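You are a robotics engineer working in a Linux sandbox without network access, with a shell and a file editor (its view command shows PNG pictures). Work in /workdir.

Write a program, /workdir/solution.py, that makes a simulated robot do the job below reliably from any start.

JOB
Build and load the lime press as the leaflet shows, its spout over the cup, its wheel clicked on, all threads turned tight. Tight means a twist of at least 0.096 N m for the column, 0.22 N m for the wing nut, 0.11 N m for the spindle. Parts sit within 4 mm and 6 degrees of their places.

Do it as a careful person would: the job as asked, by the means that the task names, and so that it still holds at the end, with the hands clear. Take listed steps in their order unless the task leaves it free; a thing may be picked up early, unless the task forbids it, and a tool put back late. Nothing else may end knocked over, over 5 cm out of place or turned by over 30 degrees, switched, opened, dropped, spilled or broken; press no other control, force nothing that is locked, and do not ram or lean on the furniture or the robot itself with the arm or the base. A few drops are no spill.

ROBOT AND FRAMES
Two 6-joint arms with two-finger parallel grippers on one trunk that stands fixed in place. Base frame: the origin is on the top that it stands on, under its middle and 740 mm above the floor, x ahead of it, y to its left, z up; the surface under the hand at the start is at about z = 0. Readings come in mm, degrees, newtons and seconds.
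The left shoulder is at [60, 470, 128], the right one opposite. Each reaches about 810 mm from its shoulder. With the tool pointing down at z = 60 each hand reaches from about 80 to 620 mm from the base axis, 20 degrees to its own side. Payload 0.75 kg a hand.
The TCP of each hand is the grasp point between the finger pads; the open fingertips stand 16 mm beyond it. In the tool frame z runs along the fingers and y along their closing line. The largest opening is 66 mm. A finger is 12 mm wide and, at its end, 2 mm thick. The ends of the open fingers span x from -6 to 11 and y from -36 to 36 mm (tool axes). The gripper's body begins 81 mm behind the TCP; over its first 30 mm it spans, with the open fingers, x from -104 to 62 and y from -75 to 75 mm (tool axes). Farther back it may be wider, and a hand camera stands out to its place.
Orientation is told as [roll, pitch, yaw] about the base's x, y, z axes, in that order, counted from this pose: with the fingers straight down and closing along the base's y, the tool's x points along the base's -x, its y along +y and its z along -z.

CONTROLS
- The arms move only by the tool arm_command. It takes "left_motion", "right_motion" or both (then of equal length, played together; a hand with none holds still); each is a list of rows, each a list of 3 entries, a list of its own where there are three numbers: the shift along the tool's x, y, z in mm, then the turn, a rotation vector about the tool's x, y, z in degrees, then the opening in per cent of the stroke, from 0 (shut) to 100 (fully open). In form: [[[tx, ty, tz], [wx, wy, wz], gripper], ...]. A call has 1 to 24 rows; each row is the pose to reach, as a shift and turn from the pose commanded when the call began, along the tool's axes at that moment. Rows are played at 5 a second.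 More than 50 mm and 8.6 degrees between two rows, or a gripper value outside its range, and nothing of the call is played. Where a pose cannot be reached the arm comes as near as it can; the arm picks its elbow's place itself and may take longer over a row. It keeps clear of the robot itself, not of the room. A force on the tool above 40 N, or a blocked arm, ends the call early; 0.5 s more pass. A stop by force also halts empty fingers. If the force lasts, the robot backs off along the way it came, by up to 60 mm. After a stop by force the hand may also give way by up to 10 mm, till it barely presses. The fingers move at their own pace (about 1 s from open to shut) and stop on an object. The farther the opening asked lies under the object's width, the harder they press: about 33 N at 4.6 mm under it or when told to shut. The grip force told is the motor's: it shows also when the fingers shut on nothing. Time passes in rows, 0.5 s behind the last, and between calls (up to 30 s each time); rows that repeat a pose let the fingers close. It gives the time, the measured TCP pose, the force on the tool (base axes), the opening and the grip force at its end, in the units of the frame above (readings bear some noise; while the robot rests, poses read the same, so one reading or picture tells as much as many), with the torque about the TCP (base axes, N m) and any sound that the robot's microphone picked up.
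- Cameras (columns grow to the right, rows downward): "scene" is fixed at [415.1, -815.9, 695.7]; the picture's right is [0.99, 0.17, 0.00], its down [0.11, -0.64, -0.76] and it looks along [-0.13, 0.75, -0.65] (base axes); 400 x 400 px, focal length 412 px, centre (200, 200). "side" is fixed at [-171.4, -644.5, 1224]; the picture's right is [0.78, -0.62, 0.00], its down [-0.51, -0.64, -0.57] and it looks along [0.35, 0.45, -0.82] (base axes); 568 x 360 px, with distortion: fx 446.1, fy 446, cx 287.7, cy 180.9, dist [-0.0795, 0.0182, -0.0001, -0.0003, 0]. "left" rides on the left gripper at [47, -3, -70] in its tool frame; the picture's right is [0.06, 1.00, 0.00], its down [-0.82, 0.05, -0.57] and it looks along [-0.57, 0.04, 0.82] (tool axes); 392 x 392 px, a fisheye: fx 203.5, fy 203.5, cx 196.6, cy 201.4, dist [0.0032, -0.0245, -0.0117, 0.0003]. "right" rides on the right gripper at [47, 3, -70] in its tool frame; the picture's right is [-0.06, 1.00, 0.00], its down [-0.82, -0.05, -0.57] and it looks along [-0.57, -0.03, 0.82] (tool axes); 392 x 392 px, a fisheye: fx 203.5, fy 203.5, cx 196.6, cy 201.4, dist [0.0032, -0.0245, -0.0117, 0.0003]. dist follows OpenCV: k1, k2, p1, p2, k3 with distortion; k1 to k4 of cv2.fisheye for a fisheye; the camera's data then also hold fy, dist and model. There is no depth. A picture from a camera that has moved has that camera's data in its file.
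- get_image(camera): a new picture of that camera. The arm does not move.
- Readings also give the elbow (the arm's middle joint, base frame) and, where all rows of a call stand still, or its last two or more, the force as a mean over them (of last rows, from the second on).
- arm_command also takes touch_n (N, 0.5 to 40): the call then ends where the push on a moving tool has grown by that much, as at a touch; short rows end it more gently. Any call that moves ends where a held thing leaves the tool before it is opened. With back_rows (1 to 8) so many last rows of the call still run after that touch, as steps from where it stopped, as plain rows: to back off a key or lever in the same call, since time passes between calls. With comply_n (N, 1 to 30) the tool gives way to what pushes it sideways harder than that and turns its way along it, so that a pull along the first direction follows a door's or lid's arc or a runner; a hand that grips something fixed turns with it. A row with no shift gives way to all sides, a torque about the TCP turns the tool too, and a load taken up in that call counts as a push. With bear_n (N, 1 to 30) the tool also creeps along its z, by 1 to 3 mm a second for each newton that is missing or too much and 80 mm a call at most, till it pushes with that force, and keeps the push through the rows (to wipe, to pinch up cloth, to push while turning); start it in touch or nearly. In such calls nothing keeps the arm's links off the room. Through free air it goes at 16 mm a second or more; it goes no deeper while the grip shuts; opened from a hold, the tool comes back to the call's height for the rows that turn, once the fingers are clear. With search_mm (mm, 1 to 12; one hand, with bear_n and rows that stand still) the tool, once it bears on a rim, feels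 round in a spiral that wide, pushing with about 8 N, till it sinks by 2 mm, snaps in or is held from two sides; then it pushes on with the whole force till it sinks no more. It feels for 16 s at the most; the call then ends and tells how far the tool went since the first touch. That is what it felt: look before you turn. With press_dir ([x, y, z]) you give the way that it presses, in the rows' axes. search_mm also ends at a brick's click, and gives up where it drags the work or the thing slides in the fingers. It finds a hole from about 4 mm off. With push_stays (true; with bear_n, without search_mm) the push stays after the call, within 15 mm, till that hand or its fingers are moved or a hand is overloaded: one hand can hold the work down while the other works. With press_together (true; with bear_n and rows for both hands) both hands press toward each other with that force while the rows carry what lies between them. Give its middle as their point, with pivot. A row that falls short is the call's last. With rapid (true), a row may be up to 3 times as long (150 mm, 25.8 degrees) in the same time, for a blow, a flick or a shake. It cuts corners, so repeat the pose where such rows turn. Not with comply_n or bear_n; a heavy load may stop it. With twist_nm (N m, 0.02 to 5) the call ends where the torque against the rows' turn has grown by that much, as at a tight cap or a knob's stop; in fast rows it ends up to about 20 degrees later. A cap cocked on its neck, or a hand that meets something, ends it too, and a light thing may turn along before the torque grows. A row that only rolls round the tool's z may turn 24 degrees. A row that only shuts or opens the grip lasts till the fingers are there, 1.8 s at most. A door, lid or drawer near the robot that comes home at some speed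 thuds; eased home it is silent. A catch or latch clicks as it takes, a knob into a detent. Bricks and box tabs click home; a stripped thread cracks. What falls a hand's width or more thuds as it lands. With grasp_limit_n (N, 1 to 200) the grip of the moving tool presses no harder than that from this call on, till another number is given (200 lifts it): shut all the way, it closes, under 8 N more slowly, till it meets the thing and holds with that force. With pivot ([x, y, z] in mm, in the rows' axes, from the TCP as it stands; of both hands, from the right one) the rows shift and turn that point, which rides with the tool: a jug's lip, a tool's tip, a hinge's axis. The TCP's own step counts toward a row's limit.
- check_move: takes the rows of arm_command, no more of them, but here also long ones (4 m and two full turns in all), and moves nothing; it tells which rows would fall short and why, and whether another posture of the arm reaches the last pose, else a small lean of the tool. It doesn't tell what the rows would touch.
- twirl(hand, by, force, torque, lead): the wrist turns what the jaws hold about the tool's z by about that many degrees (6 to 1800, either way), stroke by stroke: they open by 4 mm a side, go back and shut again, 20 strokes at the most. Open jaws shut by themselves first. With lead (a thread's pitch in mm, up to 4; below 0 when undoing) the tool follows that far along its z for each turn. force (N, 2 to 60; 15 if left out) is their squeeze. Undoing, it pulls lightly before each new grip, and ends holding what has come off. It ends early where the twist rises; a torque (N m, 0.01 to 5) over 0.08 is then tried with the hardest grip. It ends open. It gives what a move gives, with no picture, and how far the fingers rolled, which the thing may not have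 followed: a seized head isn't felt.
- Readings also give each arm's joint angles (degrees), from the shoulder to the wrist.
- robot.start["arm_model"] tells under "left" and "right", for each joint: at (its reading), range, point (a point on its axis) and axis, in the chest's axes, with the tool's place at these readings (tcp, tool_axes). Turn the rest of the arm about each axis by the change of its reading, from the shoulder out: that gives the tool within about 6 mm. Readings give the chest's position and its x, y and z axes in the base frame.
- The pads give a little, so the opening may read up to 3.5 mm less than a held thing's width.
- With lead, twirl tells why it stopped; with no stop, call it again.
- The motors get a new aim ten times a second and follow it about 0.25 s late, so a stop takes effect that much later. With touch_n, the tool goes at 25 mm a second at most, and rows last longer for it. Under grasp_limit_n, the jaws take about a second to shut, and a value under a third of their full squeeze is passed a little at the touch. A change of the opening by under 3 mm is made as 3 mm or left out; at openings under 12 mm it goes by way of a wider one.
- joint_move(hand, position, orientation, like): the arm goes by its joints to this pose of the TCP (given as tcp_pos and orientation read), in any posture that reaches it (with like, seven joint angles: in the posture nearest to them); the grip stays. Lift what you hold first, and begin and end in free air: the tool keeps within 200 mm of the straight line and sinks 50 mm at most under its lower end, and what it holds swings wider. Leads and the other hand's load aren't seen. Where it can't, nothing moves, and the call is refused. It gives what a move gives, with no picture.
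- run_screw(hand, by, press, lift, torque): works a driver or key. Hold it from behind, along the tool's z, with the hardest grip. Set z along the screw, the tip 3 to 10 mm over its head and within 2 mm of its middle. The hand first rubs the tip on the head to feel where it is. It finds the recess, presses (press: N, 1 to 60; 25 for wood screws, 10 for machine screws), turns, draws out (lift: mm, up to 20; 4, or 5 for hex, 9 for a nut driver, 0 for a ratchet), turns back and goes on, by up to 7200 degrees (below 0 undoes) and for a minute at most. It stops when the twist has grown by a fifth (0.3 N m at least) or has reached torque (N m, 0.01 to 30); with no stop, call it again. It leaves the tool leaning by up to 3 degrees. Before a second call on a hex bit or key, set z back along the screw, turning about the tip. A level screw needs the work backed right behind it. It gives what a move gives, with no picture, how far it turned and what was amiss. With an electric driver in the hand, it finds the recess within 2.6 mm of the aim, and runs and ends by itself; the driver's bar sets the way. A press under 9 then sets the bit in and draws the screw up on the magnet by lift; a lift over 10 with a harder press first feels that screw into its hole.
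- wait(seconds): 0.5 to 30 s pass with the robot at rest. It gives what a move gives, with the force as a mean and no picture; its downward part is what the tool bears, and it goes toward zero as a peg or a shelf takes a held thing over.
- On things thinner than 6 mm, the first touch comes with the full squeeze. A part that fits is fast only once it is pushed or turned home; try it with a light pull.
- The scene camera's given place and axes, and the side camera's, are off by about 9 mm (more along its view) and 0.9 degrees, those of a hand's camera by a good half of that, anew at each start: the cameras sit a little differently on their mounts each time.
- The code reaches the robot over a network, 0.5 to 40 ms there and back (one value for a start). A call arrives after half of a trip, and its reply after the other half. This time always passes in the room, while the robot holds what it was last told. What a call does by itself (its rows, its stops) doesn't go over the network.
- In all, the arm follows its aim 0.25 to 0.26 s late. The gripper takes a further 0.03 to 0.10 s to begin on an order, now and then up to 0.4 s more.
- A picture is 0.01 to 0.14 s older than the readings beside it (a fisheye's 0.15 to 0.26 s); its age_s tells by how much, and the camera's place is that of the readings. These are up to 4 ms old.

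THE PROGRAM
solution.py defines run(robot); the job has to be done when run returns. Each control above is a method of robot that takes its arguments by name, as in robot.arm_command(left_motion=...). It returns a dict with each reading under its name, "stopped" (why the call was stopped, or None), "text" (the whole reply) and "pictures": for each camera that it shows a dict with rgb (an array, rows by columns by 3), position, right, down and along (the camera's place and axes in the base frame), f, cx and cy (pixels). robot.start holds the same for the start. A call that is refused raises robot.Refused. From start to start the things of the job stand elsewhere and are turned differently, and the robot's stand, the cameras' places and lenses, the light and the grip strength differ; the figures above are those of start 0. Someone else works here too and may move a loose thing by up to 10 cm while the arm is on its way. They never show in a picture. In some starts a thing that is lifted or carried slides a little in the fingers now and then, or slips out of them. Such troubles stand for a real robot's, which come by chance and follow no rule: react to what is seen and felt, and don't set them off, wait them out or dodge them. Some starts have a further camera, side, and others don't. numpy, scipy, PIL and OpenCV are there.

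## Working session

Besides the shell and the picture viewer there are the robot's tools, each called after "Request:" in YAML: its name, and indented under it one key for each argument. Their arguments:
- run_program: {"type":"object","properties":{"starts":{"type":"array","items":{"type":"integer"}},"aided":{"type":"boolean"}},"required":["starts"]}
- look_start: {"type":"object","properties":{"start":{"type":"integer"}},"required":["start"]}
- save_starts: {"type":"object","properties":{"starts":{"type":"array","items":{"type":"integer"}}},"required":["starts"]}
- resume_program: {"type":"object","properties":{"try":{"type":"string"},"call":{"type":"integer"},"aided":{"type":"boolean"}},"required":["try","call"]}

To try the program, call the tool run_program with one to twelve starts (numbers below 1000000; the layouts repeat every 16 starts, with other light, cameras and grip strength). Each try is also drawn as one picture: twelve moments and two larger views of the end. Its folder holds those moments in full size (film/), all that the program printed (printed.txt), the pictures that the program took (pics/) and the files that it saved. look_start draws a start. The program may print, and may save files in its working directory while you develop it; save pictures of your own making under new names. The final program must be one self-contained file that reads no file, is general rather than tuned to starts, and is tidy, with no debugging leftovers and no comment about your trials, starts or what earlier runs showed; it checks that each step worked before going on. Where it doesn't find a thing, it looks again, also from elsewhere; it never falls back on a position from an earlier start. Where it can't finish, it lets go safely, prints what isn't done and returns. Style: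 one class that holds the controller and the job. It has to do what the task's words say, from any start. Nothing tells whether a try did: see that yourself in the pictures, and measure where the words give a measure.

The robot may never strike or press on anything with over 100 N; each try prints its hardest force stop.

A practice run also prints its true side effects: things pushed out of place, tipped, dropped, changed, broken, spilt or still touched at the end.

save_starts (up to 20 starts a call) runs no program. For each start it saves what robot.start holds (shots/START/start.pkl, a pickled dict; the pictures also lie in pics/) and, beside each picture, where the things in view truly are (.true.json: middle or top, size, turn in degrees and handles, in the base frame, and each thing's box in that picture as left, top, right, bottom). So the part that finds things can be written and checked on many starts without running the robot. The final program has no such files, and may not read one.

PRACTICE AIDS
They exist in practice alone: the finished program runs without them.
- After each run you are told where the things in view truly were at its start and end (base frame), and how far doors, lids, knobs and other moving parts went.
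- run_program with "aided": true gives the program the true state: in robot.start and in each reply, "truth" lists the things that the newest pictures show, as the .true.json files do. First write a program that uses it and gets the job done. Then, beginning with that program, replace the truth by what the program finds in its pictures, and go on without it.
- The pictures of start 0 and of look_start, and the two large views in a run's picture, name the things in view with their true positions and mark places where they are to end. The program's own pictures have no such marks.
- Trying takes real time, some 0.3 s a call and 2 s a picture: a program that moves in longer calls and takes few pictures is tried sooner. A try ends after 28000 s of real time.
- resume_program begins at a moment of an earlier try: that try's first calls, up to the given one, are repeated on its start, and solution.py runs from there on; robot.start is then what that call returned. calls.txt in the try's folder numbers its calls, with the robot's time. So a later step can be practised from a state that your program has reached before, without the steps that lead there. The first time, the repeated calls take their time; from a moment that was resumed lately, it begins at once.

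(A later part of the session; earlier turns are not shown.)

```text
truly, at the start (base frame, mm): red press base middle [356.0, -80.0, 30.0], turned -90.0 degrees; blue juice cup middle [267.0, 311.0, 23.0], turned 94.0 degrees; juice pan middle [496.0, 308.0, 18.0], turned 164.0 degrees; black drain disc middle [368.0, 299.0, 13.0], turned 130.0 degrees; steel basket middle [463.0, 201.0, 41.0], turned 96.0 degrees; lime slice middle [276.0, 173.0, 16.0], turned 90.0 degrees; lime slice middle [276.0, 98.0, 16.0], turned 130.0 degrees; wooden plunger middle [363.0, 115.0, 38.0], turned -90.0 degrees; red crossbar middle [401.0, -340.0, 31.0], turned -86.0 degrees; washer middle [330.0, -257.0, 22.0], turned -86.0 degrees; washer middle [270.0, -261.0, 22.0], turned -86.0 degrees; column middle [465.0, -250.0, 94.0], turned -86.0 degrees; wing nut middle [335.0, -325.0, 20.0], turned -86.0 degrees; column middle [469.0, -310.0, 94.0], turned -86.0 degrees; wing nut middle [275.0, -329.0, 20.0], turned -86.0 degrees; spindle middle [475.0, -357.0, 22.0], turned 7.0 degrees
truly, at the end (base frame, mm): red press base middle [356.0, -80.0, 30.0], turned -89.0 degrees; blue juice cup middle [310.0, -79.0, 36.0], turned -27.0 degrees; juice pan middle [371.0, -80.0, 66.0], turned -90.0 degrees; black drain disc middle [379.0, -81.0, 67.0], turned 7.0 degrees; steel basket middle [378.0, -81.0, 94.0], turned 35.0 degrees; lime slice middle [379.0, -83.0, 77.0], turned 61.0 degrees; lime slice middle [379.0, -81.0, 89.0], turned 102.0 degrees; wooden plunger middle [378.0, -83.0, 123.0], turned -101.0 degrees; red crossbar middle [380.0, -79.0, 165.0], turned -89.0 degrees; washer middle [380.0, -150.0, 170.0], turned -123.0 degrees; washer middle [379.0, -9.0,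 170.0], turned -25.0 degrees; column middle [378.0, -10.0, 102.0], turned -49.0 degrees; wing nut middle [380.0, -150.0, 181.0], turned -145.0 degrees; column middle [380.0, -150.0, 102.0], turned -67.0 degrees; wing nut middle [378.0, -10.0, 181.0], turned -124.0 degrees; spindle middle [380.0, -79.0, 191.0], turned -128.0 degrees
0.94 [0.1 0.6] [ 0.7  0.4 -0.4  0.1  0. ]
TRUE wheel 
== mark 2087 t=3183 wall=4396 wheel
                                                                                                                                                                                                                                                                                                                                                                                                                                                                                                                                                                                                                                                                                                                                                                                                                                                                                                                                                                                                                                                                                                                                                                                                                                                                                                                                                                                                                                                                                                                                                                                                                                                                                                                                                                                                                                                                                                                                                                                                                                                       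                                                                                                                                                                                                                                                                                                                                                                                                                                         
ALL DONE

start 47: the program ran to its end; ended at 2206 s after 1625 calls; force stops 0; side effects: none; picture: runs/034_start47/film.png
truly, at the start (base frame, mm): red press base middle [355.0, 20.0, 30.0], turned -90.0 degrees; blue juice cup middle [254.0, 393.0, 28.0], turned 119.0 degrees; juice pan middle [514.0, 350.0, 22.0], turned -26.0 degrees; black drain disc middle [346.0, 347.0, 14.0], turned -90.0 degrees; steel basket middle [452.0, 230.0, 41.0], turned -91.0 degrees; lime slice middle [168.0, 306.0, 6.0], turned -152.0 degrees; lime slice middle [276.0, 198.0, 16.0], turned 130.0 degrees; wooden plunger middle [363.0, 215.0, 38.0], turned -90.0 degrees; red crossbar middle [401.0, -244.0, 31.0], turned -91.0 degrees; washer middle [338.0, -154.0, 22.0], turned -91.0 degrees; washer middle [278.0, -153.0, 22.0], turned -91.0 degrees; column middle [473.0, -160.0, 94.0], turned -91.0 degrees; wing nut middle [456.0, -369.0, 9.0], turned 154.0 degrees; column middle [471.0, -220.0, 94.0], turned -91.0 degrees; wing nut middle [276.0, -221.0, 20.0], turned -91.0 degrees; spindle middle [471.0, -265.0, 22.0], turned -29.0 degrees
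truly, at the end (base frame, mm): red press base middle [356.0, 20.0, 30.0], turned -89.0 degrees; blue juice cup middle [311.0, 20.0, 36.0], turned 106.0 degrees; juice pan middle [371.0, 20.0, 66.0], turned -89.0 degrees; black drain disc middle [379.0, 21.0, 67.0], turned -118.0 degrees; steel basket middle [379.0, 21.0, 94.0], turned -119.0 degrees; lime slice middle [382.0, 22.0, 77.0], turned 116.0 degrees; wooden plunger middle [380.0, 21.0, 123.0], turned -103.0 degrees; red crossbar middle [380.0, 21.0, 165.0], turned -89.0 degrees; washer middle [377.0, 90.0, 170.0], turned 177.0 degrees; washer middle [380.0, -50.0, 170.0], turned -105.0 degrees; column middle [378.0, 90.0, 102.0], turned -75.0 degrees; wing nut middle [378.0, 90.0, 181.0], turned -163.0 degrees; column middle [380.0, -50.0, 102.0], turned -60.0 degrees; wing nut middle [380.0, -50.0, 181.0], turned -126.0 degrees; spindle middle [380.0, 21.0, 191.0], turned -140.0 degrees; black hand wheel middle [380.0, 21.0, 229.0], turned -72.0 degrees
0.76 [0.4 0. ] [ 0.4  0.5 -0.5  0.4  0. ]
TRUE wheel 
== mark 1624 t=2203 wall=3442 wheel
                                                                                                                                                                                                                                                                                                                                                                                                                                                                                                                                                                                                                                                                                                                                                                                                                                                                                                                                                                                                                                                                                                                                                                                                                                                                                                                           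                                                                                                                                                                                                                                                                                                                                                                                                                                                                                                                                                                                                                                                                                                                                                                                                                                                                                                                                                                                                                                                                                                                                                                     
ALL DONE
```

```bash
cd /workdir; for s in 32 33 34 35 36 37 38 39 42 45 46 47; do echo "=== $s"; grep -E "^(FOUND|FAILED|the |no hand|something|Traceback)" runs/034_start$s/printed.txt | grep -v "has slipped" | sed -e 's/array//g; s/\.0\b//g' | cut -c1-170 | uniq -c | cut -c6- | head -24; done
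```

```text
=== 32
 1 FOUND cup (([196.8, 383.2,  18.4]), 0) [([195, 381, 18], -133, 0)]
 1 FOUND pan (([433.9, 348.6,  19. ]), 16) [([424, 349, 21], -126, 15)]
 2 the pan does not sit in its place.
 1 FOUND basket (([451.5, 136.7,  39.6]), 0) [([446, 132, 41], 180, 0)]
 1 FOUND column (([ 424.1, -195.9,   94.1]), 0) [([417, -201, 94], -91, 0), ([418, -261, 94], -89, 0)]
 1 the column has slid off its stud.
 1 the column is not where it was seen.
 1 FOUND crossbar (([ 346.2, -293.4,   33. ]), 0) [([338, -298, 31], -90, 0)]
 1 FOUND washer (([ 290.3, -194.1,   23. ]), 5) [([282, -199, 22], -90, 0), ([327, 40, 170], -45, 0)]
 4 the nut is not in the fingers.
 2 something is in the way to the nut.
 1 FOUND nut (([ 271.5, -242.2,   19.2]), 90) [([327, 40, 181], 50, 0), ([264, -247, 18], 106, 90)]
=== 33
 1 FOUND cup (([204.9, 334.4,  18.5]), 0) [([206, 333, 18], -53, 0)]
 1 FOUND lime (([245.7, 187.8,  16.5]), 0) [([254, 371, 6], -82, 0), ([248, 186, 16], 129, 0)]
 1 FOUND column (([ 471.1, -196.7,   93.4]), 0) [([471, -200, 94], -91, 0), ([471, -260, 94], -90, 0)]
 1 FOUND column (([ 471.1, -256.3,   93.9]), 0) [([378, 40, 102], -78, 0), ([471, -259, 94], -96, 0)]
 1 FOUND crossbar (([ 409.8, -276.8,   32.2]), 0) [([410, -280, 31], -91, 0)]
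 1 the nut is not in the fingers.
 1 FOUND nut (([ 317.7, -257.6,   21.8]), 0) [([318, -261, 20], 53, 0), ([378, 40, 181], -12, 0)]
 5 the wheel does not go into its place.
 2 FAILED the wheel cannot be fitted
=== 34
 1 FOUND cup (([220.7, 301.4,  28.8]), 2) [([222, 304, 28], -92, 0)]
 1 FOUND pan (([428.8, 282. ,  23.7]), 1) [([435, 291, 24], 146, 0)]
 1 FOUND column (([ 444.6, -191.7,   94.8]), 1) [([447, -190, 94], -105, 0), ([417, -271, 94], -94, 0)]
 1 FOUND column (([ 416.8, -129.8,   18.7]), 96) [([328, 40, 102], -96, 0), ([419, -127, 15], 15, 95)]
 6 no hand can take the column to its place.
 1 FAILED the column cannot be fitted
 1 FOUND crossbar (([ 342.1, -292.3,   33.6]), 0) [([346, -291, 31], -94, 0)]
 1 FOUND washer (([ 328.6, -111.7,  165.7]), 21) [([287, -199, 22], -88, 0), ([227, -195, 22], -94, 0)]
 1 FAILED the washer is not where it was seen
 1 FOUND wheel (([ 421.6, -418.2,   23.5]), 0) []
 1 FAILED the column cannot be fitted
=== 35
 1 FOUND disc (([358.3, 337.3,  14.3]), 0) [([366, 336, 14], -90, 0)]
 1 the basket is not where it was seen.
 1 FOUND column (([457.1, -32.4,  10.9]), 90) [([460, -32, 10], 162, 90), ([471, -210, 94], -90, 0)]
 1 FOUND column (([ 458.1, -178.1,   94.1]), 7) [([378, 90, 102], 29, 0), ([462, -179, 94], -91, 7)]
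=== 36
 1 FOUND cup (([214.3, 335.8,  19.1]), 0) [([205, 338, 18], -58, 0)]
 1 FOUND disc (([360.3, 391.3,  14.4]), 0) [([350, 396, 14], -92, 0)]
 1 FOUND plunger (([367. , 251.4,  39. ]), 0) [([360, 256, 38], -88, 0)]
 1 FOUND column (([ 470.2, -107.5,   92.9]), 0) [([468, -101, 94], -96, 0), ([465, -161, 94], -93, 0)]
 1 FOUND column (([ 466.6, -166.9,   94. ]), 0) [([378, 140, 102], -40, 0), ([465, -161, 94], -90, 0)]
 1 FOUND crossbar (([ 399.6, -180. ,   32.5]), 0) [([399, -175, 31], -94, 0)]
 1 FOUND washer (([274.3, -91. ,  22.9]), 7) [([333, -91, 22], -93, 0), ([273, -88, 22], -88, 0)]
 1 FOUND wheel (([ 316.3, -287.3,   21.2]), 0) []
=== 37
 1 FOUND cup (([214.1, 329.8,  19.2]), 0) [([210, 330, 18], 105, 0)]
 1 FOUND pan (([492.1, 334.4,  22.5]), 1) [([488, 343, 24], 175, 0)]
 1 FOUND column (([ 358.3, -155.3,   30.3]), 99) [([357, -157, 36], -84, 105), ([471, -210, 94], -90, 0)]
 1 the column lies badly in the fingers.
 1 FOUND column (([ 461. , -178.6,   94.3]), 7) [([378, 90, 102], 115, 0), ([459, -178, 94], -91, 6)]
 1 the washer does not go into its place.
 2 something is in the way to the washer.
 1 FOUND washer (([ 295.3, -164.6,   12.2]), 0) [([294, -166, 12], 149, 180), ([387, 106, 170], -136, 0)]
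 4 something is in the way to the nut.
 2 the nut is not in the fingers.
 1 something is in the way to the nut.
 1 FAILED the nut cannot be fitted
 1 FOUND spindle (([ 388.1, -397.2,   11.5]), 81) [([388, -394, 12], 137, 80)]
 1 FAILED the nut cannot be fitted
=== 38
 1 FOUND pan (([500.4, 367.1,  21.4]), 14) [([499, 359, 23], -23, 15)]
 1 FOUND basket (([478.8, 197.4,  41.1]), 2) [([481, 198, 41], 30, 0)]
 1 the lime is not where it was seen.
 1 FOUND lime (([305.9, 478.6,   7.1]), 0) [([309, 480, 6], -44, 0), ([380, 21, 77], 129, 0)]
 1 FOUND column (([ 469.3, -151. ,   91.9]), 0) [([471, -150, 94], -92, 0), ([471, -210, 94], -90, 0)]
 1 FOUND column (([ 456.2, -173.9,   92.1]), 0) [([378, 90, 102], -65, 0), ([459, -173, 94], -83, 0)]
 1 FOUND crossbar (([ 389.9, -202.9,   32.4]), 0) [([394, -203, 31], -83, 0)]
 7 no hand can take the nut to its place.
 1 FAILED the nut cannot be fitted
 1 FOUND wheel (([ 304.1, -358.9,   16.1]), 12) [([308, -359, 17], -149, 12)]
 1 FAILED the nut cannot be fitted
=== 39
 1 FOUND basket (([445.8, 157.8,  41.9]), 1) [([448, 158, 41], 131, 0)]
 1 the lime does not sit in its place.
 1 FOUND plunger (([360.8, 116.6,  39.6]), 0) [([364, 116, 38], -88, 0)]
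 1 FOUND column (([ 349.6, -309.8,   36.1]), 104) [([350, -312, 35], -67, 105), ([468, -330, 94], -86, 0)]
 1 FOUND column (([ 449. , -271. ,   94.3]), 0) [([377, -9, 102], 7, 0), ([450, -272, 94], -75, 0)]
 1 FOUND crossbar (([ 385.8, -306.5,   32.5]), 0) [([386, -308, 31], -73, 0)]
 2 the spindle is not to be found.
 1 FAILED the spindle cannot be fitted
 1 FOUND wheel (([ 344.4, -407.5,   21.5]), 0) []
 1 FAILED the spindle cannot be fitted
=== 42
 1 the pan does not sit in its place.
 2 the disc does not go into its place.
 1 the lime does not sit in its place.
 2 the lime is not to be found.
 1 FAILED the lime cannot be fitted
 1 FOUND lime (([277.7,  94.4,  16.5]), 0) [([378, -79, 77], -176, 0), ([275, 98, 16], 130, 0)]
 1 FOUND column (([ 468.8, -255.3,   94.3]), 0) [([471, -250, 94], -92, 0), ([471, -310, 94], -90, 0)]
 1 FOUND column (([ 450.5, -321.8,   94.7]), 0) [([471, -249, 94], -92, 0), ([453, -317, 94], -86, 0)]
 1 FOUND washer (([ 274.9, -249.9,   22.8]), 4) [([336, -247, 22], -90, 0), ([277, -247, 22], -87, 0)]
 1 FOUND nut (([ 339.7, -315.4,   21.8]), 0) [([342, -312, 20], -90, 0), ([214, -450, 8], 88, 90)]
 1 FOUND wheel (([ 503. , -461. ,   19.8]), 18) []
 1 FAILED the lime cannot be fitted
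=== 45
 1 FOUND column (([ 509.9, -134.6,   91.5]), 0) [([512, -132, 94], -96, 0), ([512, -192, 94], -90, 0)]
 1 the column lies badly in the fingers.
 2 the column is not to be found.
 1 FAILED the column cannot be fitted
 1 FOUND nut (([ 382.5, -165.6,   21.4]), 0) [([386, -163, 20], -79, 0), ([198, -313, 8], 52, 90)]
 1 FAILED no hand can take the nut to its place
 1 FAILED the column cannot be fitted
=== 46
 1 the lime does not sit in its place.
 1 FOUND column (([ 334.4, -308.4,   28. ]), 95) [([339, -310, 20], -14, 90), ([469, -310, 94], -86, 0)]
 1 the column has slid off its stud.
 1 the column is not where it was seen.
 1 the column cannot be brought over its place.
 1 FOUND column (([ 452.4, -270.9,   96.4]), 8) [([378, -10, 102], -50, 0), ([454, -267, 94], -83, 4)]
 1 FOUND crossbar (([ 387.9, -307.9,   33.1]), 0) [([389, -308, 31], -79, 0)]
 1 the spindle is not in the fingers.
 1 FOUND spindle (([ 478.5, -304.5,   24.6]), 76) [([480, -305, 21], 92, 77)]
 1 the spindle is not in the fingers.
 1 the spindle is not on its thread.
 1 FOUND wheel (([ 317.5, -429.5,   22.9]), 0) []
=== 47
 1 FOUND crossbar (([ 400. , -239.9,   32.1]), 0) [([399, -242, 31], -91, 0)]
 1 FOUND spindle (([ 525.7, -274.3,   12.3]), 81) [([525, -277, 12], 7, 80)]
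 1 the spindle is not on its thread.
 1 FOUND wheel (([ 317.8, -304.6,   20.9]), 0) []
```

```bash
cd /workdir && ls && wc -c src/* && cat build.sh && cat ex_full.py && cat ex_drop.py
```

```text
__pycache__
build.sh
cal1.pkl
dev.py
dims.py
dims2.py
e1.py
e2.py
e3.py
e4.py
ed.py
ex.py
ex_drop.py
ex_full.py
ex_up.py
exh.py
exlib.py
fit0.py
kin.py
lint.py
mock.py
mock2.py
mon.sh
nuis.pkl
o1.txt
o2.txt
off.py
pics
runs
shots
show.py
solution.py
src
src_030
src_031
src_033
src_034
start0
t1.py
t10.py
t11.py
t12.py
t13.py
t14.py
t15.py
t16.py
t17.py
t18.py
t19.py
t2.py
t20.py
t21.py
t22.py
t23.py
t24.py
t25.py
t26.py
t27.py
t3.py
t30.py
t31.py
t31f.py
t32.py
t33.py
t34.py
t35.py
t4.py
t40.py
t41.py
t42.py
t5.py
t50.py
t51.py
t52.py
t53.py
t54.py
t5b.py
t6.py
t60.py
t61.py
t62.py
t63.py
t64.py
t7.py
t8.py
t9.py
truthlib.py
v
vis.py
  5090 src/a_geom.py
 12348 src/b_vision.py
 12101 src/c_parts.py
 27240 src/d_search.py
 13127 src/m_motion.py
  6708 src/n_sight.py
  3324 src/o_stock.py
 25897 src/p_hand.py
 13363 src/q_set.py
 10245 src/r_turn.py
  5813 src/s_job.py
  4105 src/x_dbg.py
    47 src/z_run.py
139408 total
#!/bin/bash
# build.sh [experiment file [try:call ...]]; without arguments: the final program (debug lines stripped)
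cd /workdir; if [ -n "$1" ]; then cat src/[a-w]_*.py src/x_dbg.py $1 > solution.py; else cat src/[a-w]_*.py src/z_*.py | grep -v '^ *DEBUG\b' > solution.py; fi
for a in "${@:2}"; do python3 -c "
import pickle,base64
t,n='$a'.split(':'); n=int(n); T=float([l for l in open('runs/%s/calls.txt'%t) if l.split()[:1]==[str(n)]][0].split()[1])
print('RESUME.append((%r,%d,%r))'%(T,n,base64.b64encode(pickle.load(open('runs/%s/states.pkl'%t,'rb'))[n])))" >> solution.py; done
python3 -m py_compile solution.py
def experiment(c):
    if not c.parts: c.prepare(); mark(c)
    steps=c.steps()
    for p in c.parts:
        if p.seat is not None and not p.site.play and getattr(p,'done',0): p.seat[:3,3]=p.site.at[:3,3]
    c.follow_base(); begun=any(getattr(p,'done',0) for p in c.parts)
    try:
        for f,p in steps:
            if f==c.move_off:
                if not begun: c.carry_out(f,p)
            elif not getattr(p,'done',0):
                c.carry_out(f,p); p.done=1; print('TRUE',p.kind,near_truth(c,p),tr('base')); mark(c,p.kind)
        out='ALL DONE'
    except Trouble as e: out='FAILED %s'%e
    finally: c.withdraw()
    print(' '*2400); print(out)
import random
def with_drop(c,chosen,rng):
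    hover=c.hover; send=c.send
    def dropping(arm,rows,**o):
        k=rng.choice([0,0,1,1,2]); op=min(OPEN,arm.grip.width+14)/OPEN*100
        R=[[r[:3,3].tolist(),turn_vector(r[:3,:3]).tolist(),op if i>=k else 0] for i,r in enumerate(rows[:k+3])]
        c.send=send; c.reply=c.robot.arm_command(**{arm.name+'_motion':R},**o); arm.opening=op*OPEN/100
        part=arm.load; print('DROP',part.kind,k,c.robot.n); c.dropped=(part,c.robot.n)
        try: c.lose(arm)
        finally:
            arm.play=np.zeros(6)
    def hov(arm):
        if any(arm.load is p for p in chosen):
            chosen[:]=[p for p in chosen if p is not arm.load]; c.send=dropping
        try: return hover(arm)
        finally: c.send=send
    c.hover=hov
def experiment(c):
    rng=random.Random(int(sum(c.reply['left_tcp_pos'])*10))
    c.prepare(); mark(c)
    steps=c.steps(); W=dict(column=.75,crossbar=.6,wheel=.6,spindle=.4,cup=.3,pan=.35,disc=.3,basket=.3,plunger=.35,lime=.15,washer=.25,nut=.1)
    chosen=[p for p in c.parts if rng.random()<W[p.kind]]; print('CHOSEN',[p.kind for p in chosen]); with_drop(c,chosen,rng)
    _mark=lambda n: mark(Data(**{k:x for k,x in vars(c).items() if k not in('hover','send','dropped','locate')}),n)
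    locate=c.locate
    def loc(part,arm=None):
        d=getattr(c,'dropped',None); c.dropped=None
        if d: _mark('dropped '+part.kind)
        try: return locate(part,arm)
        finally:
            if d: print('FOUND',part.kind,None if part.frame is None else (place(part.frame,part.shape.middle),round(angle(part.frame[:3,2],Z))),tr(part.kind))
    c.locate=loc; out=None
    try:
        for f,p in steps:
            try:
                if out is None or f==c.move_off:
                    c.carry_out(f,p)
                    if f!=c.move_off: p.done=1; print('TRUE',p.kind,near_truth(c,p)); _mark(p.kind)
                elif any(p is q for q in chosen):
                    try: c.hover(c.pick(p))
                    except Trouble as e: print(e); c.recover(False)
                    arm=c.pick(p); print('REPICKED',p.kind); c.put_down(arm,p.source)
            except (Trouble,c.robot.Refused) as e:
                print('FAILED',e); out=out or 'FAILED %s'%e; c.withdraw()
    finally: c.withdraw()
    print(' '*2400); print(out or 'ALL DONE')
```

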